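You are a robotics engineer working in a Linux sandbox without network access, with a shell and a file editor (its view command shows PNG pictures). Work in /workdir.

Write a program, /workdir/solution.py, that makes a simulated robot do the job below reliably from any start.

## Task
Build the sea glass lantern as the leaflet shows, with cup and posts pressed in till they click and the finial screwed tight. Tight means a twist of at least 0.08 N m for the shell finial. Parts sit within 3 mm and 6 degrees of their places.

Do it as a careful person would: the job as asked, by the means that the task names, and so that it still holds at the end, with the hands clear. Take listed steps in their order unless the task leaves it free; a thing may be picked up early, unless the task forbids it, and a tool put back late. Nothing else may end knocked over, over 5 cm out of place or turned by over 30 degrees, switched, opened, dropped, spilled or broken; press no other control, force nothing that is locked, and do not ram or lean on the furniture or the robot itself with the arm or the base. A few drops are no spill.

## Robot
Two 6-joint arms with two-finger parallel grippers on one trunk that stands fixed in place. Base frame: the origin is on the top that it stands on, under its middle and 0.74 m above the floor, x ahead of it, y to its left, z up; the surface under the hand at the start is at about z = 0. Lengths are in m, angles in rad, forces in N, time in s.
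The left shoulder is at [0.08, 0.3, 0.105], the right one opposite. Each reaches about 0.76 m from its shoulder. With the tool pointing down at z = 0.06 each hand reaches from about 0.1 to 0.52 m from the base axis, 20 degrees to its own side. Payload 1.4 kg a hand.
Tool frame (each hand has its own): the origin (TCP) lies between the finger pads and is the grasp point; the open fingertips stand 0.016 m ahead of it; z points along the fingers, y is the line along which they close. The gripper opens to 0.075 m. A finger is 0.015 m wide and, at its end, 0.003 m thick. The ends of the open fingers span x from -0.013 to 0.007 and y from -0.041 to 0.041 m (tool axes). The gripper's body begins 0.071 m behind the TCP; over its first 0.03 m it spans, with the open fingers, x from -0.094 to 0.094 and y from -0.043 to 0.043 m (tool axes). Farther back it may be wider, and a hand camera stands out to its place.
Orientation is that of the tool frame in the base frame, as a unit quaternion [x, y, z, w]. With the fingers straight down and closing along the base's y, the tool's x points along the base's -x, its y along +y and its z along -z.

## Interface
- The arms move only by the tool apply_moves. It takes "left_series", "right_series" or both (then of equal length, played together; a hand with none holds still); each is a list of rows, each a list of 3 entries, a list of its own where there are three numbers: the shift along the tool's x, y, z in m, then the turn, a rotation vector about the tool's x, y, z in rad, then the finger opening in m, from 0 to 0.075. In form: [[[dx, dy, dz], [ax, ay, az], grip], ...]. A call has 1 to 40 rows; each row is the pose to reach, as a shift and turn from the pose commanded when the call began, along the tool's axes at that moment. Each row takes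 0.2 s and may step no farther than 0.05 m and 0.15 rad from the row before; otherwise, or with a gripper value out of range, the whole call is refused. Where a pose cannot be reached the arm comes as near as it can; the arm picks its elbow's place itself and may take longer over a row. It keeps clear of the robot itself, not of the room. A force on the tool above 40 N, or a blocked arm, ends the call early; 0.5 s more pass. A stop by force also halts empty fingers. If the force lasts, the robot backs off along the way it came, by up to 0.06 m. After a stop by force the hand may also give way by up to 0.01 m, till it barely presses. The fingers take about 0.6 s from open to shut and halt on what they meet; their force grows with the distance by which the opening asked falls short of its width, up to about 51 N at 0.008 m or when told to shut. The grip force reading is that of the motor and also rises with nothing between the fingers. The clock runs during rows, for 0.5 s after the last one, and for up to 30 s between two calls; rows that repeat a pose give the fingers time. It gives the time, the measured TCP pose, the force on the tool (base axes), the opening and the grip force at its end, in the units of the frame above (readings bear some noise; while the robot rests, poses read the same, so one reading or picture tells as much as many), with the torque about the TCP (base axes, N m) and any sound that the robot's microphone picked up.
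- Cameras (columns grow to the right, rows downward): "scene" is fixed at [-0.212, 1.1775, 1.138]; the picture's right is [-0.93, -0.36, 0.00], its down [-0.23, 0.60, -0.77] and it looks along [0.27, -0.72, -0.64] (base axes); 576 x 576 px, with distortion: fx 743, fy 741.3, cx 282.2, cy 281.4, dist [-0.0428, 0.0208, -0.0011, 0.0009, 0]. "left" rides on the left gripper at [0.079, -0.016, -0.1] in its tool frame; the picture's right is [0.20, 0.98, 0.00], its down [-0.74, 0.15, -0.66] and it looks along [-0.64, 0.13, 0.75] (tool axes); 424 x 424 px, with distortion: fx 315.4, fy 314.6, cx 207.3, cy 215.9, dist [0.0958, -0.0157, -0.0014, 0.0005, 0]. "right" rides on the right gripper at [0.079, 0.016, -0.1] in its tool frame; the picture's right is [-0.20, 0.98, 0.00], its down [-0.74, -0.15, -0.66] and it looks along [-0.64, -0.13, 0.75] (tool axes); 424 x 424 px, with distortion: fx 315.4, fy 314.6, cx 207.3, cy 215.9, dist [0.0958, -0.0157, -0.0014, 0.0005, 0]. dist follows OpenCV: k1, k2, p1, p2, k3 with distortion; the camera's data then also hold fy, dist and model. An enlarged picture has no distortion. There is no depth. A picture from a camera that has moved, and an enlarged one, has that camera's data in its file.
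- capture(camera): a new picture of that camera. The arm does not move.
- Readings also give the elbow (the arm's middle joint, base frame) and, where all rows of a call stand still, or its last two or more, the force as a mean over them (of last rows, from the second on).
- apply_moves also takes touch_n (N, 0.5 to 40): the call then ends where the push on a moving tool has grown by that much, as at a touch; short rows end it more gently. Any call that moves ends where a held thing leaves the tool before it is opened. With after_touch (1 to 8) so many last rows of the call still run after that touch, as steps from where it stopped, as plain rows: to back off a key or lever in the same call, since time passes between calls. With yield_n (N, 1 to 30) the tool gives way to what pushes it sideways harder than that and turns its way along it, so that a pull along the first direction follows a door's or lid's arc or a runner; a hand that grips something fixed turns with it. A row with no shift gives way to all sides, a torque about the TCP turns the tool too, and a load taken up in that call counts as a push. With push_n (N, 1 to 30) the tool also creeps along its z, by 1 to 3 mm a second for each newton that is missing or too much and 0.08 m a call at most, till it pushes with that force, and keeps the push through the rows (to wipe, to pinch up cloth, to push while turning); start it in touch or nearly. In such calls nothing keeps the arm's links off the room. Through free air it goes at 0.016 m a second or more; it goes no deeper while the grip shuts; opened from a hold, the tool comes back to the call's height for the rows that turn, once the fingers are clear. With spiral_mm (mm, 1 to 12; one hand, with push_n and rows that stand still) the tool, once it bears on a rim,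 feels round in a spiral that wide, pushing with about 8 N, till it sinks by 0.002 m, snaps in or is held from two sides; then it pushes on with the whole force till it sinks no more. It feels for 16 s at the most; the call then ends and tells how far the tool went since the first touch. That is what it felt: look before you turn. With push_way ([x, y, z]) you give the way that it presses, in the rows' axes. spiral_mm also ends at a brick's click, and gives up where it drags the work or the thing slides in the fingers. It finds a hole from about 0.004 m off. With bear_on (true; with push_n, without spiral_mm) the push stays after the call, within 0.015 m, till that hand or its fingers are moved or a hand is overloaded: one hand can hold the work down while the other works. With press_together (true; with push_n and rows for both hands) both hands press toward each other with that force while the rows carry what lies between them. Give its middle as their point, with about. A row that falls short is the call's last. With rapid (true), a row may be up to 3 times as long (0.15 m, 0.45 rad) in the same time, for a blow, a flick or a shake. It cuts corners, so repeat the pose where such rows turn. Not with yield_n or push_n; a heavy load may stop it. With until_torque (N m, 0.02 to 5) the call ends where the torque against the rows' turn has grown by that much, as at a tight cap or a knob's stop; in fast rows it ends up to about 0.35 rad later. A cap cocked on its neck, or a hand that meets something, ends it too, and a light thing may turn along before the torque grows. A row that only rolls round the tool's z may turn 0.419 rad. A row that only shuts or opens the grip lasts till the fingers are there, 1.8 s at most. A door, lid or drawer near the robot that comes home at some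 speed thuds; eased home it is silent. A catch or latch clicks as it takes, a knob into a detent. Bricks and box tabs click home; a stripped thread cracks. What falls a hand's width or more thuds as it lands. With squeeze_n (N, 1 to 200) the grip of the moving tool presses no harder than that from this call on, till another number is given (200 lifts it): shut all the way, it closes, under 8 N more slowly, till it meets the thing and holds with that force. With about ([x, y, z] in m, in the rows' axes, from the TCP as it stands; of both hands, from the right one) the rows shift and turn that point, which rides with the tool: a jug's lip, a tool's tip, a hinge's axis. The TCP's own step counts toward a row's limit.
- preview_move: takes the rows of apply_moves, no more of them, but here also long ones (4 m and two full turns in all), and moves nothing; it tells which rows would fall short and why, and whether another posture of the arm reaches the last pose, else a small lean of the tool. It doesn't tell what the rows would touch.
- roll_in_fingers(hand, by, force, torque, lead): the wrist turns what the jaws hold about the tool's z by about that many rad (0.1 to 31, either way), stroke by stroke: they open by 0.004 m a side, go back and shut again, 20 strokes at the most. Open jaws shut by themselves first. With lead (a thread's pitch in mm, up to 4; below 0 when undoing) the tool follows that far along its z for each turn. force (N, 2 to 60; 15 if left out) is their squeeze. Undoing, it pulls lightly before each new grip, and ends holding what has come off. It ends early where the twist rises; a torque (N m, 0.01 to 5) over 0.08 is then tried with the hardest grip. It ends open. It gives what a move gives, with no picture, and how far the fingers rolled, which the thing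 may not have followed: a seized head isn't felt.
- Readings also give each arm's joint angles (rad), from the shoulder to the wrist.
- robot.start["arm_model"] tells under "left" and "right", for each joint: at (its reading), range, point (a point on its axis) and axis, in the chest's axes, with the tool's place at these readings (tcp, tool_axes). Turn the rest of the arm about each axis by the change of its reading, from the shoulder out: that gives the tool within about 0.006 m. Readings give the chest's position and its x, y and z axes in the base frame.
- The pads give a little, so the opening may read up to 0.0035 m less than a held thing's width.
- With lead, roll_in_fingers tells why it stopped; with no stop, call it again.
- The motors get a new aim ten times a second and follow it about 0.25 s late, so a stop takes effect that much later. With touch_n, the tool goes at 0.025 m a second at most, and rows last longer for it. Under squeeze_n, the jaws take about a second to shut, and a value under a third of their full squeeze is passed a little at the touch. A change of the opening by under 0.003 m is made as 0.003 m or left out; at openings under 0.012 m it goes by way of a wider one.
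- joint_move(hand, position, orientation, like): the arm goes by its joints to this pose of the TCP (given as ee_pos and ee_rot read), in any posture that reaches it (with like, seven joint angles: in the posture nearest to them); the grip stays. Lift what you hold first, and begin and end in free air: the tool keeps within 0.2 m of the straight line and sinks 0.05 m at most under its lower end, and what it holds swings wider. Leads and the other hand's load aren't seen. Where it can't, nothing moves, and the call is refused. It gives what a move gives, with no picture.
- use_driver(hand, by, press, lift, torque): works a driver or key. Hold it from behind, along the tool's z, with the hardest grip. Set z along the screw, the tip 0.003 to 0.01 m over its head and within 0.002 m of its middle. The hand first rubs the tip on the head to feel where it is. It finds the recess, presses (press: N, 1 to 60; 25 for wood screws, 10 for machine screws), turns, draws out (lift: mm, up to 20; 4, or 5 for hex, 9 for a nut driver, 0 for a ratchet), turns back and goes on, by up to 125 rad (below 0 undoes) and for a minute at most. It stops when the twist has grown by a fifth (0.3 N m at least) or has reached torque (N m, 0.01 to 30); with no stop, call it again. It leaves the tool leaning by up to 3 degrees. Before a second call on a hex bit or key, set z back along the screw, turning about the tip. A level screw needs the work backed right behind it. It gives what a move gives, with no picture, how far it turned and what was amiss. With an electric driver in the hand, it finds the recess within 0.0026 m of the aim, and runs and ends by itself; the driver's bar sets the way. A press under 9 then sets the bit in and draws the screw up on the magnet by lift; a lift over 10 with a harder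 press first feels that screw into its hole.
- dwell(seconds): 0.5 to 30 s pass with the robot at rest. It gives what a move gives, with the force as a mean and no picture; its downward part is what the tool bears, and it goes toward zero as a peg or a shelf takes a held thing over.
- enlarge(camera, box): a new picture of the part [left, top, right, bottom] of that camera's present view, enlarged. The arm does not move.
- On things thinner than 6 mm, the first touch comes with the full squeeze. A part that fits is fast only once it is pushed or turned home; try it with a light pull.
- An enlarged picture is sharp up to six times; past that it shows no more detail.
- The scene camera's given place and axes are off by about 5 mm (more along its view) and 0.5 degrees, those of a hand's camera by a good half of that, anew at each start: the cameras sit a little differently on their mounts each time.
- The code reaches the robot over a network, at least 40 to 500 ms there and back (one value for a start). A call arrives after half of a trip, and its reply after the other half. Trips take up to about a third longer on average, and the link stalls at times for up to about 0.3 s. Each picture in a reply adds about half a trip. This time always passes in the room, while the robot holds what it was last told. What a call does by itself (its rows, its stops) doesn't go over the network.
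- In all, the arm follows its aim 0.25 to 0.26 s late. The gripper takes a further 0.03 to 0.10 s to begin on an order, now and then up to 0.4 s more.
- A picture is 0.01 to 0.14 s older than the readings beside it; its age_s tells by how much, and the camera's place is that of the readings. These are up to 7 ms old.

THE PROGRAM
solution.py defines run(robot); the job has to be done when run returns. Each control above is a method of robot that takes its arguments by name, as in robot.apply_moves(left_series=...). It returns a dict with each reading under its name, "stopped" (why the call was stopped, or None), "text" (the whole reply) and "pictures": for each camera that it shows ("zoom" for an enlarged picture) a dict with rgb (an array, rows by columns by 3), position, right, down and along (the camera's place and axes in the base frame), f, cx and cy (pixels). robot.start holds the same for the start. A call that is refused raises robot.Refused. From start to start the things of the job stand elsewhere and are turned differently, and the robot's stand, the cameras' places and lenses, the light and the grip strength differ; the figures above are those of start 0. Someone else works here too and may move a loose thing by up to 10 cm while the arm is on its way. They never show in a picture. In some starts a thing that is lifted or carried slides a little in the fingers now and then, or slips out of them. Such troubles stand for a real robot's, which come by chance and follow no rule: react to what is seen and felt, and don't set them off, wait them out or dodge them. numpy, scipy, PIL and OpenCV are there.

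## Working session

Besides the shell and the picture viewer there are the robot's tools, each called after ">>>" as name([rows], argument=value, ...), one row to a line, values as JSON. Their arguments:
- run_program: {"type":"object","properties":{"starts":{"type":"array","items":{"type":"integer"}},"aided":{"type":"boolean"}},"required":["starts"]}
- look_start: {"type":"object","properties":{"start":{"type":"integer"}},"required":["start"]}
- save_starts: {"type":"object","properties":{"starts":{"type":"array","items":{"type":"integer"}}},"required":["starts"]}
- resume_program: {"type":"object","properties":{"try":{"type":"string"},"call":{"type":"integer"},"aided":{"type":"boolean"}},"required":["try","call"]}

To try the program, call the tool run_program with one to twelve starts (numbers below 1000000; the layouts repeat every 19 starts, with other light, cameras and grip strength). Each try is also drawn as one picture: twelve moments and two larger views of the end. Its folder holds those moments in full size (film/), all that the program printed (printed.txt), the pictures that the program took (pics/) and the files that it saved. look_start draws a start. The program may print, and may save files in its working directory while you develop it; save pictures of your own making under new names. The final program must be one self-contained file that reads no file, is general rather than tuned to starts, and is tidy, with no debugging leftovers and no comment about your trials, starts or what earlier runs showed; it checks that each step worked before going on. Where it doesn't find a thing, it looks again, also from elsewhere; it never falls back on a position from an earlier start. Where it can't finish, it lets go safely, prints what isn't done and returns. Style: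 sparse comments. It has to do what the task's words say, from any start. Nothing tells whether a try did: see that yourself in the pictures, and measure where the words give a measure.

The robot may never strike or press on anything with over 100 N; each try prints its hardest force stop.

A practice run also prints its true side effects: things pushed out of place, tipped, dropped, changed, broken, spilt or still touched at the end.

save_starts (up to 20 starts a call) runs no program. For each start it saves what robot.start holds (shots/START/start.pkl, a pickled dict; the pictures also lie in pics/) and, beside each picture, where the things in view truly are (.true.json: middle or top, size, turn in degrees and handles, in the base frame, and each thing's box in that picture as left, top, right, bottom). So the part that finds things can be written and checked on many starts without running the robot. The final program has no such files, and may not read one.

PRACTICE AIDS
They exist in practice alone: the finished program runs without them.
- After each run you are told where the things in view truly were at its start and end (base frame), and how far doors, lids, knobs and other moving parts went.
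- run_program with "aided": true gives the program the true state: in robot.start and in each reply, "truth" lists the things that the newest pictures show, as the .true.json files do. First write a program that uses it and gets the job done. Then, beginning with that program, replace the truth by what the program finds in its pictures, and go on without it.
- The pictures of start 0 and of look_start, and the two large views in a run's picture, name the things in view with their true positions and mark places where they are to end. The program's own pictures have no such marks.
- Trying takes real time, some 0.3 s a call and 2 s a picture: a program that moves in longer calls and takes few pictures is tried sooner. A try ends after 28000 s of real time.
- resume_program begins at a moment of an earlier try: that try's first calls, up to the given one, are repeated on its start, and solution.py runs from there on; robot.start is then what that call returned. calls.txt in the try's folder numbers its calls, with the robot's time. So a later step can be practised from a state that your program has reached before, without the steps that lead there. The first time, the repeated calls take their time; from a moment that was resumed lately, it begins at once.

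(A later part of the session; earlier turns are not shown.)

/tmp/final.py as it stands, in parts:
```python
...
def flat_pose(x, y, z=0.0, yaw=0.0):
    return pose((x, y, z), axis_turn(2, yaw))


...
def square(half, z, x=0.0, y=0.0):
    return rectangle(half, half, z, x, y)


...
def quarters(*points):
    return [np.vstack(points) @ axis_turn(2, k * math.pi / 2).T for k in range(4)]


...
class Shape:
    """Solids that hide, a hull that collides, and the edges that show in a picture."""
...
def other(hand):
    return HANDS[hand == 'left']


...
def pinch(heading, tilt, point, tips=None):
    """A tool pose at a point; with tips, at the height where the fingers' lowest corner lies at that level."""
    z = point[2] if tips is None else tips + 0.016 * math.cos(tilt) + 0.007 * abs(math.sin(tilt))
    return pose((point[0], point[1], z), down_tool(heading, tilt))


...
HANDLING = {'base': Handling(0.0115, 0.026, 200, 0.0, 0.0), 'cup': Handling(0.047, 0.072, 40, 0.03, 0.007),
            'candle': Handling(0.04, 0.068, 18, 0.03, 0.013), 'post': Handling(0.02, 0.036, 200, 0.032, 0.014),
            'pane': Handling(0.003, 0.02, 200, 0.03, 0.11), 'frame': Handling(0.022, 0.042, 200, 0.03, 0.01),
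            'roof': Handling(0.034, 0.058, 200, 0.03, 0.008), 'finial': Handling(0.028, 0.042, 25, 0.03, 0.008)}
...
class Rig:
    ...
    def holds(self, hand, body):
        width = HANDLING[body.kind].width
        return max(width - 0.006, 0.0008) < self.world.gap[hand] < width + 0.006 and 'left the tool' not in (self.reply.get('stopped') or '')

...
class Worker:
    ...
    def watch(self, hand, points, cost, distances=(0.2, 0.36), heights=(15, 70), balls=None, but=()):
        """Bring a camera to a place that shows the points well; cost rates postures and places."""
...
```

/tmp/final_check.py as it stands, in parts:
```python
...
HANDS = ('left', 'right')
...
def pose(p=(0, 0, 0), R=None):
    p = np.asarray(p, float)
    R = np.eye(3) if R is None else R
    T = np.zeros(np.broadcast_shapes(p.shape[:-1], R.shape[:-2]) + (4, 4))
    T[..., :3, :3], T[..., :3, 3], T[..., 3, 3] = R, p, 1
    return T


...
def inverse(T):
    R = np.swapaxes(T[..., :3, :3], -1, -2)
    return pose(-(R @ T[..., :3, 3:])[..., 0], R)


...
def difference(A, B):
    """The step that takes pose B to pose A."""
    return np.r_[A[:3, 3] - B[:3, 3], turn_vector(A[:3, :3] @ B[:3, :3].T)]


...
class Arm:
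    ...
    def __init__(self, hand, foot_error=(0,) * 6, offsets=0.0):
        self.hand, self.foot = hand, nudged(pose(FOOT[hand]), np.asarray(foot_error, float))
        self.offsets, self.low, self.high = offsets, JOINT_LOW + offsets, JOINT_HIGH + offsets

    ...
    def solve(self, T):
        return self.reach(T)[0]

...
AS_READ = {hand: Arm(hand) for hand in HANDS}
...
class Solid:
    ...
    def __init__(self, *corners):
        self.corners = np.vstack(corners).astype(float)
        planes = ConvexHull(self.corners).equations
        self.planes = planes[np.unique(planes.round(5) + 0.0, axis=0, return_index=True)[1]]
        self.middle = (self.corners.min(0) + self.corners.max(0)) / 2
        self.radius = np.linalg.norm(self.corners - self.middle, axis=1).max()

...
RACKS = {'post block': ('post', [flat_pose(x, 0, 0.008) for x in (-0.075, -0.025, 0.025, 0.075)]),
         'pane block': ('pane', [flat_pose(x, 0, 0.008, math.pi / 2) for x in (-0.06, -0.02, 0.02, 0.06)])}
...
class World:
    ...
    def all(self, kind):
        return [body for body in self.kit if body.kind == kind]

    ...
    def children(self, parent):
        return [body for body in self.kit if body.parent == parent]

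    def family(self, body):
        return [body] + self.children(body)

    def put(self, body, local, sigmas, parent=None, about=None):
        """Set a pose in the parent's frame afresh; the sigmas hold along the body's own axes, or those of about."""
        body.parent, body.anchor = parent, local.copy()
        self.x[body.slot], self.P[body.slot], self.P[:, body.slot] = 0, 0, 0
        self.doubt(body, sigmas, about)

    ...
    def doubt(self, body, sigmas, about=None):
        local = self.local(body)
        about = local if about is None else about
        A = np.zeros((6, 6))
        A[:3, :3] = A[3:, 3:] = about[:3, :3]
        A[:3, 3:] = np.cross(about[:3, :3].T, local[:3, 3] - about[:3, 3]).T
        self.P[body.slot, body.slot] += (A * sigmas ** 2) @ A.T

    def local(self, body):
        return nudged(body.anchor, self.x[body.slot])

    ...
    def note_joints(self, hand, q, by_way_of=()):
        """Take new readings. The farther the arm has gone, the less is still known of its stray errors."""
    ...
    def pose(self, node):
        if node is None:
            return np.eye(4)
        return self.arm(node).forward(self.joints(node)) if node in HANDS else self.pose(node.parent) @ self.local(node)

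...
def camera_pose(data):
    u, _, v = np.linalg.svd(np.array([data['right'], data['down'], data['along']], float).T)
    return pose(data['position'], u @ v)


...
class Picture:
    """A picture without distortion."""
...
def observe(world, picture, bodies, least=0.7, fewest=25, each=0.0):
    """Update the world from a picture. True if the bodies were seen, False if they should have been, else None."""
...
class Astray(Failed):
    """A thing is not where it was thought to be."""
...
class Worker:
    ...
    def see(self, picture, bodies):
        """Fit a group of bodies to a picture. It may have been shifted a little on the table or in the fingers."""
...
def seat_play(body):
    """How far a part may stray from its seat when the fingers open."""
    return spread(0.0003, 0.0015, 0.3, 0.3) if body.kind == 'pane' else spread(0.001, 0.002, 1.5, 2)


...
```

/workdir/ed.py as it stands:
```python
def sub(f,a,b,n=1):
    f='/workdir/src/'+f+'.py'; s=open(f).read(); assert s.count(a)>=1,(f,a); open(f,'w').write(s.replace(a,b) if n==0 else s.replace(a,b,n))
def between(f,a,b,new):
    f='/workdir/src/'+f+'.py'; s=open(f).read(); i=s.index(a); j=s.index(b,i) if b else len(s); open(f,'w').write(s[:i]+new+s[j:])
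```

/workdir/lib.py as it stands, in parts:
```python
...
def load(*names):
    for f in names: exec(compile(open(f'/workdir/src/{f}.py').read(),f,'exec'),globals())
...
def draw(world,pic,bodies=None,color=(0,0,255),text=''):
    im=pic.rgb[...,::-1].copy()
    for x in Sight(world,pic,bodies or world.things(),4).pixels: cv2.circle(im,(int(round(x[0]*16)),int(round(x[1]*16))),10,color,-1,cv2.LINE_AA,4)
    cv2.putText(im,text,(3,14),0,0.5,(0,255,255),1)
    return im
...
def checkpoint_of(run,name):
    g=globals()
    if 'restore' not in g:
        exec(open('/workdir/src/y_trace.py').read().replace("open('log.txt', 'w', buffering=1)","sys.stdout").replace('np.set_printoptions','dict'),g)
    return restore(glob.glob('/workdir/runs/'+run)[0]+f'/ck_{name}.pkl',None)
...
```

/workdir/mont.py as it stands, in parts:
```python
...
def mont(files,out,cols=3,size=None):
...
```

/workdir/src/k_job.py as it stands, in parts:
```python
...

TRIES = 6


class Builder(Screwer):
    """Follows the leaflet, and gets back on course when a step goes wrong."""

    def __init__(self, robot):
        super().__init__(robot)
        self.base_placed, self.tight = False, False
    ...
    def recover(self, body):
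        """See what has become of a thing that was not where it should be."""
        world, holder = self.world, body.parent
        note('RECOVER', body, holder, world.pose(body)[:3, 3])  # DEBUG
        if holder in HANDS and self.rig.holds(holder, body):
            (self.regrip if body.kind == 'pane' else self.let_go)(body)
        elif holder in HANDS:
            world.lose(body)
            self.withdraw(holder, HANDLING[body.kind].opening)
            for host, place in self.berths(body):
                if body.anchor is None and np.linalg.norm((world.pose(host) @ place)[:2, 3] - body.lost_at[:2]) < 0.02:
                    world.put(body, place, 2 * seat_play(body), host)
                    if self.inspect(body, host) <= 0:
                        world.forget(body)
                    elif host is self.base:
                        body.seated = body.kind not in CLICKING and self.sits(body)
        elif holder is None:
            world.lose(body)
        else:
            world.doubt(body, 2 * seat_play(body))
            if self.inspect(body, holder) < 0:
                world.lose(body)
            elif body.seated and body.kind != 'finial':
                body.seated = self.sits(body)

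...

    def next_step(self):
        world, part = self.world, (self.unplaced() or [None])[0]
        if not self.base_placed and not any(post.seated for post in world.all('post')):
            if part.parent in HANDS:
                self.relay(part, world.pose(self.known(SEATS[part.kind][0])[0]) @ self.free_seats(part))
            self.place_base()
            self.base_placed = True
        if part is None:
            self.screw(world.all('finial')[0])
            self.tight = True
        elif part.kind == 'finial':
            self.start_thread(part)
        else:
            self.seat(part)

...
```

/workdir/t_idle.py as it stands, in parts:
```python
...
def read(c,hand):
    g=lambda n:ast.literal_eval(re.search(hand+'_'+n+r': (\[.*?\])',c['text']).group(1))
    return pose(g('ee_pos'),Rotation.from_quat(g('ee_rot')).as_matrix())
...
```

View /workdir/pics/v.png

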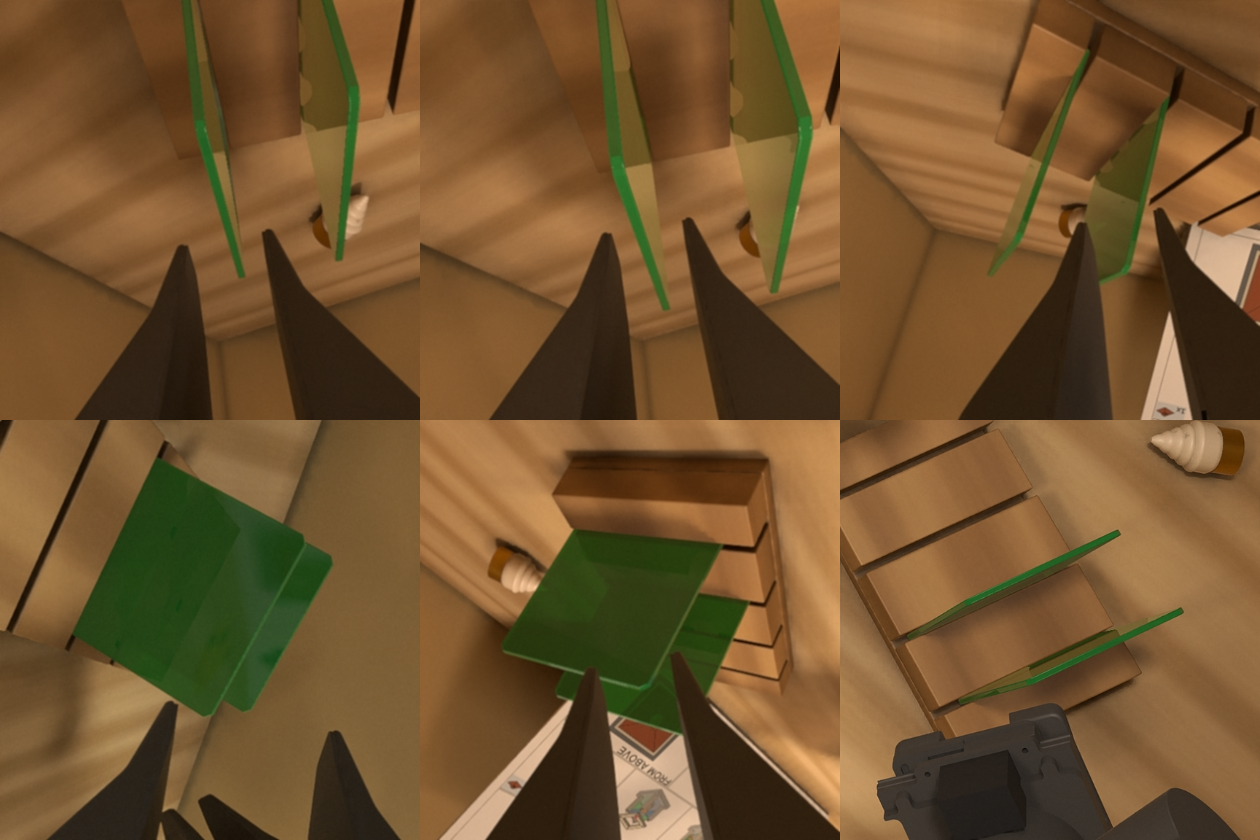

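```bash
cd /workdir && cat lib.py | head -60; ls runs/042_start120/*.pkl; grep -n "def checkpoint" -A22 src/y_trace.py; grep -n "def sketch" -A22 src/y_trace.py; sed -n 1,172p src/c_world.py
```

```text
import pickle,sys,time,glob,os,re
def load(*names):
    for f in names: exec(compile(open(f'/workdir/src/{f}.py').read(),f,'exec'),globals())
load(*[os.path.basename(f)[:-3] for f in sorted(glob.glob('/workdir/src/[a-m]_*.py'))])
np.set_printoptions(precision=4,suppress=True,linewidth=170)
from mont import mont
KIND={'lantern base':'base','corner post':'post','sea glass pane':'pane','top frame':'frame','lantern roof':'roof','candle cup':'cup','votive candle':'candle','shell finial':'finial','post block':'post block','pane block':'pane block'}
def true_pose(t):
    if t['name']=='shell finial' and t['tilt']>45: return pose(t['centre'],axis_turn(2,np.radians(t['yaw']+270))@axis_turn(0,np.pi/2))@pose((0,0,-.022))
    return flat_pose(*t['centre'][:2],t['foot_top_z'][0],np.radians(t['yaw']))
def draw(world,pic,bodies=None,color=(0,0,255),text=''):
    im=pic.rgb[...,::-1].copy()
    for x in Sight(world,pic,bodies or world.things(),4).pixels: cv2.circle(im,(int(round(x[0]*16)),int(round(x[1]*16))),10,color,-1,cv2.LINE_AA,4)
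    cv2.putText(im,text,(3,14),0,0.5,(0,255,255),1)
    return im
def truth_world(s):
    import json
    st=pickle.load(open(f'/workdir/shots/{s}/start.pkl','rb')); w=World(st); seen=set()
    for c in ('scene','left','right'):
        for t in json.load(open(f'/workdir/shots/{s}/pics/000_{c}.true.json'))['things']:
            kind=KIND.get(t['name'])
            if kind in(None,'post','pane') or kind in seen: continue
            seen.add(kind); b=w.add(kind); w.put(b,true_pose(t),spread(.001,.0002,.1,1))
            if kind in RACKS:
                for L in RACKS[kind][1]: w.put(w.add(RACKS[kind][0]),L,spread(.0003,.0002,.2,.3),b)
    w.put(w.add('leaflet'),flat_pose(0.61,-0.045),spread(.05,0,0,10))
    for h in HANDS: w.q[h]=home(h)
    w.wall=-0.55
    return w
def of(w,kind): return [b for b in w.things() if b.kind==kind]
def run_pictures(run):
    """Yields (number, camera, data, readings {hand:(q,gap)}) for the pictures of a run."""
    import json
    run=glob.glob('/workdir/runs/'+run)[0]
    C=pickle.load(open(run+'/calls.pkl','rb')); fs=sorted(glob.glob(run+'/pics/*.json'))
    fs=[f for f in fs if not os.path.basename(f).startswith('000') and 'true' not in f]
    k=-1; n=0; state={}
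    for l in open(run+'/calls.txt'):
        l=l.split()
        if l[3]=='apply_moves': k+=1; state[C[k]['hand']]=(C[k]['q'],C[k]['gap'])
        elif l[3] in('capture','enlarge'):
            d=json.load(open(fs[n])); d['rgb']=cv2.imread(fs[n][:-4]+'png')[...,::-1].copy(); n+=1
            cam='scene' if d['position'][2]>0.7 else min(state,key=lambda h:np.linalg.norm(apply(AS_READ[h].forward(state[h][0]),(0.079,0,-0.1))-d['position']))
            yield n-1,cam,d,dict(state)
def checkpoint_of(run,name):
    g=globals()
    if 'restore' not in g:
        exec(open('/workdir/src/y_trace.py').read().replace("open('log.txt', 'w', buffering=1)","sys.stdout").replace('np.set_printoptions','dict'),g)
    return restore(glob.glob('/workdir/runs/'+run)[0]+f'/ck_{name}.pkl',None)
LAYOUT={}
def layout(s):
    """kind -> true pose at the start of layout s%19, from all truth on file."""
    import json
    s%=19
    if s not in LAYOUT:
        ts=[t for c in ('scene','left','right') for t in json.load(open(f'/workdir/shots/{s}/pics/000_{c}.true.json'))['things']]
        for f in glob.glob(f'/workdir/runs/018_start{s+19}/survey.pkl'): ts+=[t for p in pickle.load(open(f,'rb'))['pics'] for t in p['truth'] or []]
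        L={}
        for t in ts:
            kind=KIND.get(t['name'],'leaflet' if t['name']=='lantern leaflet' else None)
runs/042_start120/calls.pkl
runs/042_start120/ck_end.pkl
runs/042_start120/ck_left0.pkl
runs/042_start120/ck_left1.pkl
runs/042_start120/ck_left10.pkl
runs/042_start120/ck_left11.pkl
runs/042_start120/ck_left12.pkl
runs/042_start120/ck_left2.pkl
runs/042_start120/ck_left3.pkl
runs/042_start120/ck_left4.pkl
runs/042_start120/ck_left5.pkl
runs/042_start120/ck_left6.pkl
runs/042_start120/ck_left7.pkl
runs/042_start120/ck_left8.pkl
runs/042_start120/ck_left9.pkl
runs/042_start120/ck_survey.pkl
89:def checkpoint(worker, name):
90-    Saver(open(f'ck_{name}.pkl', 'wb')).dump((worker, worker.rig.robot.calls, len(PICS)))
91-    note('CHECKPOINT', name, 'call', worker.rig.robot.calls)
31:def sketch(world, picture, bodies=None, text=''):
32-    im = picture.rgb[..., ::-1].copy()
33-    bodies = world.things() if bodies is None else bodies
34-    for x in Sight(world, picture, bodies, 5).pixels if bodies else ():
35-        cv2.circle(im, (int(round(x[0] * 16)), int(round(x[1] * 16))), 10, (0, 0, 255), -1, cv2.LINE_AA, 4)
36-    cv2.putText(im, '%d %s %s' % (picture.number, picture.camera[0], text), (3, 14), 0, 0.5, (0, 255, 255), 1)
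37-    cv2.imwrite('s%03d.jpg' % picture.number, im, [cv2.IMWRITE_JPEG_QUALITY, 88])
38-
39-
40-def save_calls():
41-    pickle.dump(CALLS, open('calls.pkl', 'wb'))
42-
43-
44-KIND = {'lantern base': 'base', 'corner post': 'post', 'sea glass pane': 'pane', 'top frame': 'frame', 'lantern roof': 'roof', 'candle cup': 'cup',
45-        'votive candle': 'candle', 'shell finial': 'finial', 'post block': 'post block', 'pane block': 'pane block'}
46-
47-
48-class Counted:
49-    def __init__(self, robot):
50-        self.robot, self.start, self.Refused, self.calls, self.truth = robot, robot.start, robot.Refused, 0, None
51-
52-    def __getattr__(self, name):
53-        def call(**kw):


# ---------------------------------------------------------------- the robot's own body

# Sections of a finger: z, back edge x, inner face y, outer face y.
FINGER_SECTIONS = np.array([(0.016, -0.006, 0.0, 0.003), (-0.005, -0.023, 0.0005, 0.007), (-0.038, -0.05, 0.002, 0.018),
                            (-0.058, -0.094, 0.003, 0.024)])
FINGER_FRONT = 0.007


def finger_shape():
    levels = [list(itertools.product((back, FINGER_FRONT), (inner, outer), (z,))) for z, back, inner, outer in FINGER_SECTIONS]
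    return Shape([Solid(*levels[:3]), Solid(*levels[2:])])


def finger_balls():
    balls = []
    for z in (0.0143, 0.009, 0.003, -0.004, -0.012, -0.022, -0.034, -0.046, -0.056):
        back, inner, outer = (np.interp(-z, -FINGER_SECTIONS[:, 0], FINGER_SECTIONS[:, k]) for k in (1, 2, 3))
        r = (outer - inner) / 2
        for x in np.linspace(back + r, FINGER_FRONT - r, int((FINGER_FRONT - back) / (1.6 * r + 0.004)) + 2):
            balls.append((x, inner + r, z, r))
    return np.array(balls)


def rod(start, end, radius, count):
    return np.c_[np.linspace(start, end, count), np.full(count, radius)]


FINGER, FINGER_BALLS = finger_shape(), finger_balls()
PALM = Shape([box((-0.094, 0.009), (-0.07, 0.07), (-0.085, -0.056))])
LINK_BALLS = {
    1: np.vstack([rod((0, 0, 0), (0, 0, 0.2), 0.045, 5), rod((0, 0, 0.264), (0, 0, 0.264), 0.056, 1)]),
    2: np.vstack([rod((0.04, 0, 0.05), (0.245, 0, 0.06), 0.044, 6)]),
    3: np.vstack([rod((0.045, 0, -0.074), (0.075, 0, -0.074), 0.041, 2), rod((0.04, 0, -0.025), (0.04, 0, -0.025), 0.042, 1)]),
    5: np.vstack([rod((-0.044, 0, -0.105), (-0.044, 0, -0.17), 0.035, 3), rod((-0.005, 0, -0.122), (0.06, 0, -0.122), 0.017, 4),
                  rod((-0.08, 0, -0.097), (-0.08, 0, -0.097), 0.02, 1)]
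                 + [rod((-0.083, y, -0.074), (-0.004, y, -0.074), 0.016, 5) for y in (-0.031, 0, 0.031)])}
POLE = np.vstack([rod((0, 0, 0.0), (0, 0, 0.075), 0.062, 3), rod((0, 0, 0.085), (-0.22, 0, 0.62), 0.035, 16)])
UPPER_ARM_BALLS = len(LINK_BALLS[1])


# The controller will not let these balls on the right hand touch these rounded boxes (middle, half size, rounding).
GUARD_FINGER = np.array([(5, 3, 9, 17), (-15, 2, 1, 20), (1, 7, -31, 24), (-39, 4, -36, 29), (-76, 10, -62, 33), (-3, 14, -61, 28)]) / 1000
GUARD_PALM = np.array([(-76, 20, -77, 36), (-76, -20, -77, 36), (-12, 24, -75, 34), (-12, -24, -75, 34), (-42, 0, -115, 46),
                       (-48, 0, -173, 46), (84, 20, -110, 29), (77, 16, -130, 21), (31, 11, -118, 21)]) / 1000
GUARD_UPPER_ARM = (((-0.002, 0, 0.018), (0, 0, 0.02), 0.033), ((0.005, 0, 0.12), (0.009, 0.007, 0.1), 0.007))
GUARD_FOOT = ((0, 0, 0.016), (0.011, 0.08, 0.029), 0.015)


def guard_balls(hand, gap):
    finger = GUARD_FINGER + (0, gap / 2, 0, 0)
    return np.vstack([finger, finger * (1, -1, 1, 1), GUARD_PALM * (1, 1 if hand == 'right' else -1, 1, 1)])


def box_distance(points, middle, half, rounding):
    beyond = np.abs(points - middle) - half
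    return np.linalg.norm(np.maximum(beyond, 0), axis=-1) + np.minimum(beyond.max(-1), 0) - rounding


def guard_distance(hand, readings, balls):
    frames = AS_READ[hand].links(readings)
    points = apply(frames[5], balls[:, :3])
    gaps = [box_distance(apply(inverse(frames[1]), points), *part) for part in GUARD_UPPER_ARM]
    gaps += [box_distance(points - foot, *GUARD_FOOT) for foot in FOOT.values()]
    return (np.min(gaps, 0) - balls[:, 3]).min(1)


def arm_balls(arm, q, gap):
    """Middles and radii of balls that fill the arm, from the shoulder to the fingertips."""
    frames = arm.links(q)
    camera = (0.085, -0.017 if arm.hand == 'left' else 0.017, -0.107, 0.027)
    finger = FINGER_BALLS + (0, gap / 2, 0, 0)
    groups = dict(LINK_BALLS)
    groups[5] = np.vstack([groups[5], camera, finger, finger * (1, -1, 1, 1)])
    return (np.concatenate([apply(frames[k], balls[:, :3]) for k, balls in groups.items()], -2),
            np.concatenate([balls[:, 3] for balls in groups.values()]))


# ---------------------------------------------------------------- what is known of the world

DEGREE = math.pi / 180
PLAY = np.array([0.0025, 0, 0, 0, 0, 0.0007])
# The errors of an arm: joint offsets, stray errors that change with posture, sag for each N m, and the place of its foot.
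ARM_ERRORS = np.array([np.zeros(6), np.zeros(6), [0, 0.0012, 0.0017, 0.0052, 0.01, 0.005], [0, 0, 0, 0, -0.012, 0]])
ARM_SPREAD = np.array([[0.008, 0.008, 0.009, 0.048, 0.028, 0.04], [0.0022, 0.0022, 0.0026, 0.0034, 0.0034, 0.0034],
                       [0, 0.0003, 0.0003, 0.002, 0.003, 0.003], [0.025, 0.015, 0.01, 0.004, 0.006, 0]])
ARM_TERMS = {'left': np.arange(24).reshape(4, 6), 'right': np.arange(24, 48).reshape(4, 6)}
BODY_COUNT = 20
FRONT_WALL = 0.72
TABLE_SIZE = (0.78, 0.98)
IN_RACK = np.array([0.0003, 0.0003, 0.0002, 0.0035, 0.0035, 0.005])


def spread(shift, height, tilt, yaw):
    return np.array([shift, shift, height, tilt * DEGREE, tilt * DEGREE, yaw * DEGREE])


def twists(point, axes):
    return np.block([[axes, np.cross(point, axes.T).T], [np.zeros((3, 3)), axes]])


class Body:
    """A camera or a thing. Its pose is held relative to its parent: the table (None), a hand or another body."""

    def __init__(self, kind, slot):
        self.kind, self.slot, self.shape = kind, slot, SHAPES.get(kind)
        self.parent, self.anchor = None, None
        self.checked, self.seated, self.blueness, self.grasps = False, False, 0.0, []
        self.lost_at, self.lost_yaw = None, 0.0

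    def __str__(self):
        return self.kind

    @property
    def root(self):
        return self.parent if isinstance(self.parent, Body) else self


class World:
    """One Kalman filter over the errors of both arms, the mounts of the cameras and the poses of all things."""

    def __init__(self, start):
        size = 48 + 6 * BODY_COUNT
        self.x, self.P, self.bodies = np.zeros(size), np.zeros((size, size)), []
        self.q = {hand: joint_reading(start, hand) for hand in HANDS}
        self.gap = {hand: start[hand + '_finger_gap'] for hand in HANDS}
        self.wall = -0.47
        self.play = {hand: np.zeros(6) for hand in HANDS}
        self.cameras = {camera: self.add('camera') for camera in HANDS + ('scene',)}
        self.put(self.cameras['scene'], camera_pose(start['pictures']['scene']), spread(0.006, 0.015, 0.5, 0.5))
        for hand, terms in ARM_TERMS.items():
            self.x[terms], self.P[terms, terms] = ARM_ERRORS, ARM_SPREAD ** 2
            tool = AS_READ[hand].forward(self.q[hand])
            self.put(self.cameras[hand], inverse(tool) @ camera_pose(start['pictures'][hand]), spread(0.002, 0.004, 0.3, 0.3), hand)
            # The readings are truest in the resting posture.
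            self.x, self.P = self.corrected(self.x, self.P, self.slopes(hand, tool[:3, 3]), tool[:3, 3] - self.pose(hand)[:3, 3],
                                            np.full(3, 0.002 ** -2))
        self.kit = [self.add(kind) for kind in KIT]
        for rack, (kind, places) in RACKS.items():
            for place in places:
                self.kit.append(self.add(kind))
                self.put(self.kit[-1], place, IN_RACK, self.all(rack)[0])

    def add(self, kind):
        first = 48 + 6 * len(self.bodies)
        self.bodies.append(Body(kind, slice(first, first + 6)))
        return self.bodies[-1]

    def all(self, kind):
        return [body for body in self.kit if body.kind == kind]

    def things(self):
        return [body for body in self.kit if body.root.anchor is not None]

    def missing(self):
        return [body for body in self.kit if body.anchor is None]

    def unchecked(self):
        return [body for body in self.things() if body.parent is None and not body.checked]

    def children(self, parent):
        return [body for body in self.kit if body.parent == parent]

    def family(self, body):
        return [body] + self.children(body)

    def put(self, body, local, sigmas, parent=None, about=None):
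        """Set a pose in the parent's frame afresh; the sigmas hold along the body's own axes, or those of about."""
        body.parent, body.anchor = parent, local.copy()
        self.x[body.slot], self.P[body.slot], self.P[:, body.slot] = 0, 0, 0
        self.doubt(body, sigmas, about)
```

```bash
cd /workdir && cat > t_berth.py <<'EOF'
from lib import *
import json
np.set_printoptions(precision=1)
b = checkpoint_of('042_start120', 'left5'); b = b[0] if isinstance(b, tuple) else b
w = b.world
mount = {h: w.cameras[h].anchor for h in HANDS}
rack = w.all('pane block')[0]
pane = min(w.children(rack), key=lambda p: w.pose(p)[1, 3])
place = min(RACKS['pane block'][1], key=lambda T: np.linalg.norm(T[:3, 3] - w.local(pane)[:3, 3]))
def pic(n, hand):
    f = glob.glob(f'runs/041_start120/pics/{n}_*.json')[0]
    d = json.load(open(f)); d['rgb'] = cv2.imread(f[:-4] + 'png')[..., ::-1].copy()
    w.note_joints(hand, AS_READ[hand].solve(camera_pose(d) @ inverse(mount[hand])))
    w.gap[hand] = 0.03
    p = Picture(hand, d); p.number = n
    return p
for n in (373, 375):
    print(n, b.see(pic(n, 'right'), w.family(rack)), w.last)
x, P = w.x.copy(), w.P.copy()
ims = []
for sig in (2 * seat_play(pane), np.array([0.004, 0.0006, 0.001, 0.015, 0.015, 0.01])):
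    w.x, w.P = x.copy(), P.copy()
    w.put(pane, place, sig, rack)
    for n, hand in ((386, 'right'), (389, 'left'), (391, 'right')):
        p = pic(n, hand)
        h = b.see(p, [m for m in w.family(rack) if m is not pane]); hl = w.last
        v = observe(w, p, [pane], 0.7, 40)
        print(n, h, hl, v, w.last, difference(w.local(pane), place) * 1000)
        ims.append(draw(w, p, w.family(rack), text=f'{n} {h} {v}'))
mont(ims, 'pics/v.png', 3, 420)
EOF
OMP_NUM_THREADS=1 python3 t_berth.py
```

```text
   0    see 373 right pane block 0.98 n326 s9 OK
373 True ('pane block', np.float64(0.9846625766871165), np.int64(326), np.float64(9.426035061460574))
   0    see 375 right pane block 0.99 n335 s3 OK
375 True ('pane block', np.float64(0.991044776119403), np.int64(335), np.float64(3.2546504794625455))
   0    see 386 right pane block 0.96 n248 s5 OK
386 True ('pane block', np.float64(0.9637096774193549), np.int64(248), np.float64(4.548102132941234)) True ('pane', np.float64(0.9915254237288136), np.int64(118), np.float64(27.617904648331212)) [ -0.2  -0.1   1.4   7.6 -53.2   6.6]
   0    see 389 left pane block 0.97 n198 s3 OK
389 True ('pane block', np.float64(0.9696969696969697), np.int64(198), np.float64(2.6024570132499543)) False ('pane', np.float64(0.8823529411764706), np.int64(85), np.float64(84.92324522757664)) [ -0.2  -0.1   1.4   7.6 -52.9   6.2]
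   0    see 391 right pane block 0.93 n267 s1 OK
391 True ('pane block', np.float64(0.9250936329588015), np.int64(267), np.float64(0.6603947684408062)) False ('pane', np.float64(0.851063829787234), np.int64(141), np.float64(79.45565458782187)) [ -0.2  -0.1   1.4   7.6 -52.6   6. ]
   0    see 386 right pane block 0.96 n248 s5 OK
386 True ('pane block', np.float64(0.9596774193548387), np.int64(248), np.float64(4.6585196735121865)) True ('pane', np.float64(1.0), np.int64(115), np.float64(14.776663721426106)) [  0.2  -3.6   0.4  10.3 -53.7   5.4]
   0    see 389 left pane block 0.97 n199 s3 OK
389 True ('pane block', np.float64(0.9698492462311558), np.int64(199), np.float64(2.5683617737260054)) True ('pane', np.float64(1.0), np.int64(86), np.float64(2.6610599569288054)) [  0.5  -7.2   0.4   4.4 -55.9   2.7]
   0    see 391 right pane block 0.92 n266 s1 OK
391 True ('pane block', np.float64(0.9210526315789473), np.int64(266), np.float64(0.79009297196965)) True ('pane', np.float64(0.9064748201438849), np.int64(139), np.float64(0.999819149679631)) [  0.6  -7.3   0.6   2.8 -55.5   4. ]
```

View /workdir/pics/v.png

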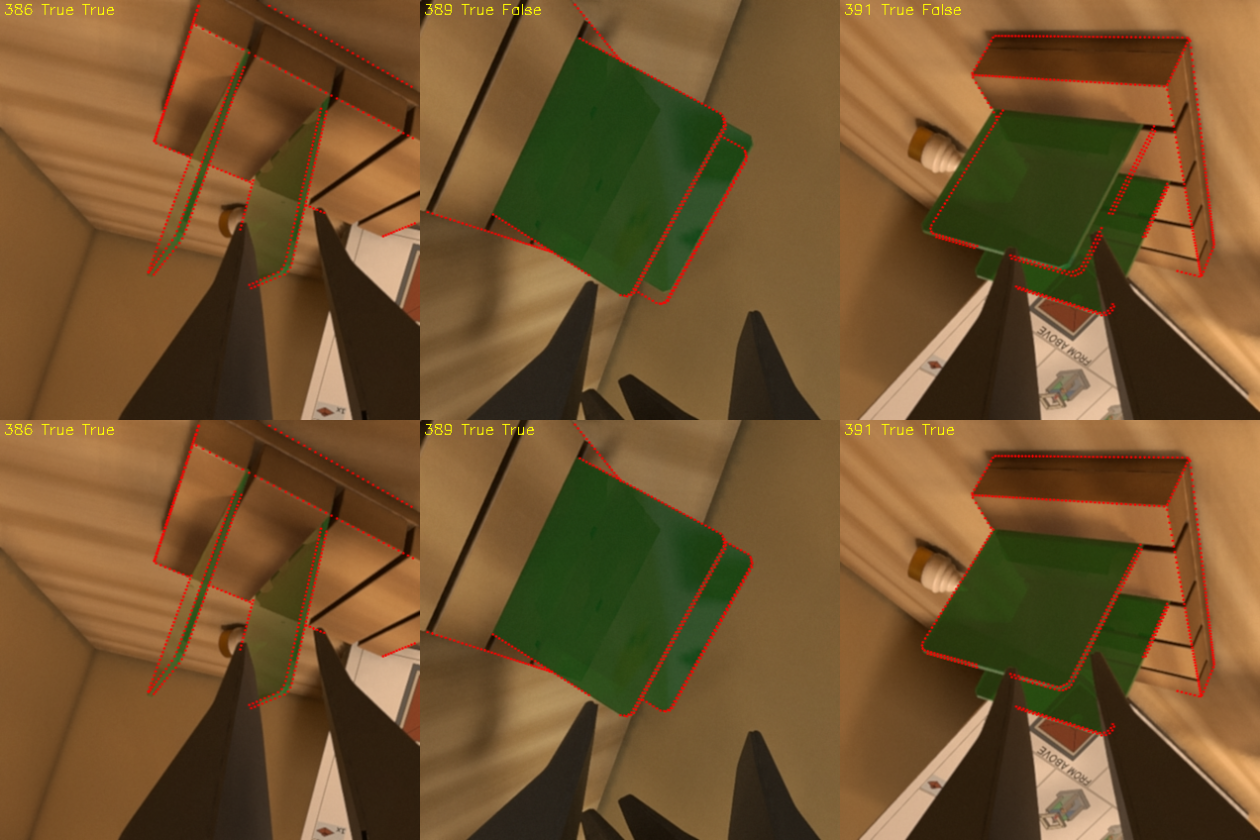

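```bash
cd /workdir && grep -n "class Astray" -B4 -A12 src/*.py && cat > /tmp/e2.py <<'EOF'
from ed import *
sub('k_job', "TRIES = 6\n", '''TRIES = 6
IN_SLOT = np.array([0.006, 0.0006, 0.001, 0.04, 0.015, 0.01])


def leeway(body, host):
    """How far a part that was dropped or knocked may lie from its place on its host."""
    return IN_SLOT if host.kind == 'pane block' else 2 * seat_play(body)
''')
sub('k_job', "world.put(body, place, 2 * seat_play(body), host)", "world.put(body, place, leeway(body, host), host)")
sub('k_job', "world.doubt(body, 2 * seat_play(body))", "world.doubt(body, leeway(body, holder))")
sub('k_job', '''                    raise

    def next_step''', '''                    raise
                print(f'Trying again, as {trouble}.')

    def next_step''')
EOF
PYTHONPATH=. python3 /tmp/e2.py; sed -i 's/np.array(\[0.004, 0.0006, 0.001, 0.015, 0.015, 0.01\])/leeway(pane, rack)/' t_berth.py; OMP_NUM_THREADS=1 python3 t_berth.py | grep -v see | cut -c1-220; grep -n "raise Astray" src/*.py | cut -c1-120
```

```text
src/e_plan.py-17-class NotFound(Failed):
src/e_plan.py-18-    """A thing was looked for in vain."""
src/e_plan.py-19-
src/e_plan.py-20-
src/e_plan.py:21:class Astray(Failed):
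src/e_plan.py-22-    """A thing is not where it was thought to be."""
src/e_plan.py-23-
src/e_plan.py-24-    def __init__(self, body):
src/e_plan.py-25-        super().__init__(f'the {body} was not where it should be')
src/e_plan.py-26-        self.body = body
src/e_plan.py-27-
src/e_plan.py-28-
src/e_plan.py-29-def other(hand):
src/e_plan.py-30-    return HANDS[hand == 'left']
src/e_plan.py-31-
src/e_plan.py-32-
src/e_plan.py-33-def home(hand):
373 True ('pane block', np.float64(0.9846625766871165), np.int64(326), np.float64(9.426035061460574))
375 True ('pane block', np.float64(0.991044776119403), np.int64(335), np.float64(3.2546504794625455))
386 True ('pane block', np.float64(0.9637096774193549), np.int64(248), np.float64(4.548102132941234)) True ('pane', np.float64(0.9915254237288136), np.int64(118), np.float64(27.617904648331212)) [ -0.2  -0.1   1.4   7.6 
389 True ('pane block', np.float64(0.9696969696969697), np.int64(198), np.float64(2.6024570132499543)) False ('pane', np.float64(0.8823529411764706), np.int64(85), np.float64(84.92324522757664)) [ -0.2  -0.1   1.4   7.6 
391 True ('pane block', np.float64(0.9250936329588015), np.int64(267), np.float64(0.6603947684408062)) False ('pane', np.float64(0.851063829787234), np.int64(141), np.float64(79.45565458782187)) [ -0.2  -0.1   1.4   7.6 
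386 True ('pane block', np.float64(0.9596774193548387), np.int64(248), np.float64(4.6585196735121865)) True ('pane', np.float64(1.0), np.int64(115), np.float64(3.712007471295872)) [  0.4  -5.3   0.3   6.5 -56.2   4.8]
389 True ('pane block', np.float64(0.9698492462311558), np.int64(199), np.float64(2.5990090403290416)) True ('pane', np.float64(1.0), np.int64(86), np.float64(0.8697887930050525)) [  0.6  -7.3   0.4   3.9 -57.8   3.1]
391 True ('pane block', np.float64(0.9210526315789473), np.int64(266), np.float64(0.7761196255348852)) True ('pane', np.float64(0.9064748201438849), np.int64(139), np.float64(1.095481573046804)) [  0.7  -7.4   0.6   2.4 
src/f_rig.py:48:                    raise Astray(body)
src/h_work.py:123:            raise Astray(body)
src/h_work.py:128:            raise Astray(body)
src/h_work.py:136:            raise Astray(body)
src/h_work.py:202:            raise Astray(body)
src/h_work.py:213:            raise Astray(pane)
src/i_build.py:91:                raise Astray(base)
src/i_build.py:121:                    raise Astray(thing)
src/i_build.py:269:            raise Astray(body)
src/j_screw.py:91:            raise Astray(finial)
src/j_screw.py:102:            raise Astray(finial)
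```

```bash
cd /workdir && cat > /tmp/e3.py <<'EOF'
from ed import *
sub('e_plan', '''    def __init__(self, body):
        super().__init__(f'the {body} was not where it should be')''', '''    def __init__(self, body, how='was not where it should be'):
        super().__init__(f'the {body} {how}')''')
sub('f_rig', "raise Astray(body)", "raise Astray(body, 'slipped from the fingers')")
sub('h_work', "raise Astray(pane)", "raise Astray(pane, 'seems to have slid in the fingers')")
EOF
PYTHONPATH=. python3 /tmp/e3.py; awk 'length>140 && !/DEBUG/ {print FILENAME":"FNR":"$0}' src/[a-m]_*.py
```

```text
src/b_shape.py:155:    bars = quarters(square(0.00403, BASE_TOP - SOCKET_FLOOR, *middle), square(0.00403, 0.11, *middle), square(0.00262, POST_SHOULDER, *middle))
src/b_shape.py:191:    return Shape(solids, rings=wall + [(0.022, CUP_HEIGHT), (0.0115, 0), (0.004, 0)], cones=walls(wall), hull=[foot, turned(wall)], period=0)
src/c_world.py:193:        return max([body.shape.corners[:, 2].max()] + [apply(self.local(child), child.shape.corners)[:, 2].max() for child in self.children(body)])
src/d_see.py:167:            world.x, narrowed = world.corrected(x0, P, slopes.reshape(len(weights), -1), (guesses[k] + shifts[row, column] - pixels).ravel(), weights)
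src/d_spot.py:30:    red, green, blue = np.moveaxis(cv2.remap(logs, pixels.astype(np.float32), None, cv2.INTER_LINEAR, borderMode=cv2.BORDER_REPLICATE), -1, 0)
src/e_plan.py:97:                    extra = np.array([start + (goal - start) * share - (0, rise, 0, 0, 0, 0) for share in (0, 0.5, 1) for rise in (0.1, 0.2, 0.35, 0.6)])
src/e_plan.py:172:        return [(flat_pose(0, 0, 0, side) @ pinch(h, t, (0, 0.0501), 0.001), max(t, -3 * t)) for side in sides for h in sides[::2] for t in either_way]
src/e_plan.py:174:        return [(flat_pose(0, 0, 0, side) @ pinch(h, 0, (x - 0.003 * math.cos(h), 0.0643), 0.019), 0) for side in sides for h in sides[::2] for x in (-PITCH, PITCH)]
src/f_rig.py:55:        return max(width - 0.006, 0.0008) < self.world.gap[hand] < width + 0.006 and 'left the tool' not in (self.reply.get('stopped') or '')
src/h_zfind.py:33:        good = seen and shown > (0.5 if body.kind == 'leaflet' else 0.35) and (share > 0.25 or (body.lost_at is not None and body.kind in RACKS))
src/i_build.py:116:                verdicts.append(self.look(camera, world.family(self.base), [body], points=points, margin=margin if camera == hand else 0.03))
src/i_build.py:135:        self.watch(other(hand), points, cost, (0.16, 0.4), (15, 55), self.swept(hand, world.arm(hand).solve(np.array(tools))), [body, seat.host])
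src/j_screw.py:89:        if not any(self.look(camera, self.world.family(self.base), points=self.corners([finial]), margin=0.02)[0] for camera in (hand, 'scene')):
src/j_screw.py:96:        """Grip (unless squeeze is 0), turn through the turns and open. Gives the twist at the end, and whether the turn was stopped early."""
src/k_job.py:24:        parts = [*world.all('cup'), *world.all('candle'), *world.all('post'), *self.panes, *world.all('frame'), *world.all('roof'), *world.all('finial')]
```

```bash
cd /workdir && cp solution.py /tmp/before.py && python3 final.py /tmp/a.py >/dev/null && cat > /tmp/e4.py <<'EOF'
from ed import *
def brk(f, line_start, at, indent):
    p = '/workdir/src/' + f + '.py'; L = open(p).read().split('\n')
    k, = [i for i, l in enumerate(L) if l.strip().startswith(line_start) and len(l) > 140 and 'DEBUG' not in l]
    i = L[k].rindex(at)
    L[k:k + 1] = [L[k][:i].rstrip(), ' ' * indent + L[k][i:]]
    open(p, 'w').write('\n'.join(L))
brk('b_shape', 'bars = quarters(square(0.00403', 'square(0.00262', 20)
brk('b_shape', 'return Shape(solids, rings=wall', 'hull=', 17)
brk('c_world', 'return max([body.shape', '+ [apply', 19)
brk('d_see', 'world.x, narrowed', '(guesses[k]', 48)
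brk('d_spot', 'red, green, blue', 'borderMode', 45)
brk('e_plan', 'extra = np.array', 'for share', 38)
brk('e_plan', 'return [(flat_pose(0, 0, 0, side) @ pinch(h, t', 'for side', 16)
brk('e_plan', 'return [(flat_pose(0, 0, 0, side) @ pinch(h, 0', 'for side', 16)
brk('i_build', 'verdicts.append(self.look', 'margin=margin', 42)
brk('i_build', 'self.watch(other(hand)', 'self.swept', 19)
brk('j_screw', 'if not any(self.look', 'for camera', 19)
brk('k_job', 'parts = [*world', "*world.all('frame')", 17)
sub('j_screw', '"""Grip (unless squeeze is 0), turn through the turns and open. Gives the twist at the end, and whether the turn was stopped early."""',
    '"""Grip (unless squeeze is 0), turn and open. Gives the twist at the end, and whether the turn was stopped early."""')
sub('f_rig', '''        width = HANDLING[body.kind].width
        return max(width - 0.006, 0.0008) < self.world.gap[hand] < width + 0.006 and 'left the tool' not in (self.reply.get('stopped') or '')''',
'''        width, dropped = HANDLING[body.kind].width, 'left the tool' in (self.reply.get('stopped') or '')
        return max(width - 0.006, 0.0008) < self.world.gap[hand] < width + 0.006 and not dropped''')
sub('h_zfind', '''        good = seen and shown > (0.5 if body.kind == 'leaflet' else 0.35) and (share > 0.25 or (body.lost_at is not None and body.kind in RACKS))''',
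'''        coloured = share > 0.25 or (body.lost_at is not None and body.kind in RACKS)
        good = seen and coloured and shown > (0.5 if body.kind == 'leaflet' else 0.35)''')
EOF
PYTHONPATH=. python3 /tmp/e4.py && python3 final.py solution.py && python3 - <<'EOF'
import ast, difflib
a, b = (ast.unparse(ast.parse(open(f).read())).split('\n') for f in ('/workdir/old/final_041.py', '/workdir/solution.py'))
print('\n'.join(l[:190] for l in difflib.unified_diff(a, b, lineterm='', n=0) if not l.startswith('@@')))
EOF
cp -r src old/src_043; cp solution.py old/final_043.py
```

```text
unused: []
unused in cost {'q'}
unused in cost {'q'}
undefined: []
2438 lines; longest 140 ; over 140: 0
--- 
+++ 
-    def __init__(self, body):
-        super().__init__(f'the {body} was not where it should be')
+    def __init__(self, body, how='was not where it should be'):
+        super().__init__(f'the {body} {how}')
-                    raise Astray(body)
+                    raise Astray(body, 'slipped from the fingers')
-        width = HANDLING[body.kind].width
-        return max(width - 0.006, 0.0008) < self.world.gap[hand] < width + 0.006 and 'left the tool' not in (self.reply.get('stopped') or '')
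+        width, dropped = (HANDLING[body.kind].width, 'left the tool' in (self.reply.get('stopped') or ''))
+        return max(width - 0.006, 0.0008) < self.world.gap[hand] < width + 0.006 and (not dropped)
-            raise Astray(pane)
+            raise Astray(pane, 'seems to have slid in the fingers')
-        good = seen and shown > (0.5 if body.kind == 'leaflet' else 0.35) and (share > 0.25 or (body.lost_at is not None and body.kind in RACKS))
+        coloured = share > 0.25 or (body.lost_at is not None and body.kind in RACKS)
+        good = seen and coloured and (shown > (0.5 if body.kind == 'leaflet' else 0.35))
-        """Grip (unless squeeze is 0), turn through the turns and open. Gives the twist at the end, and whether the turn was stopped early."""
+        """Grip (unless squeeze is 0), turn and open. Gives the twist at the end, and whether the turn was stopped early."""
+IN_SLOT = np.array([0.006, 0.0006, 0.001, 0.04, 0.015, 0.01])
+
+def leeway(body, host):
+    """How far a part that was dropped or knocked may lie from its place on its host."""
+    return IN_SLOT if host.kind == 'pane block' else 2 * seat_play(body)
-                    world.put(body, place, 2 * seat_play(body), host)
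+                    world.put(body, place, leeway(body, host), host)
-            world.doubt(body, 2 * seat_play(body))
+            world.doubt(body, leeway(body, holder))
+                print(f'Trying again, as {trouble}.')
```

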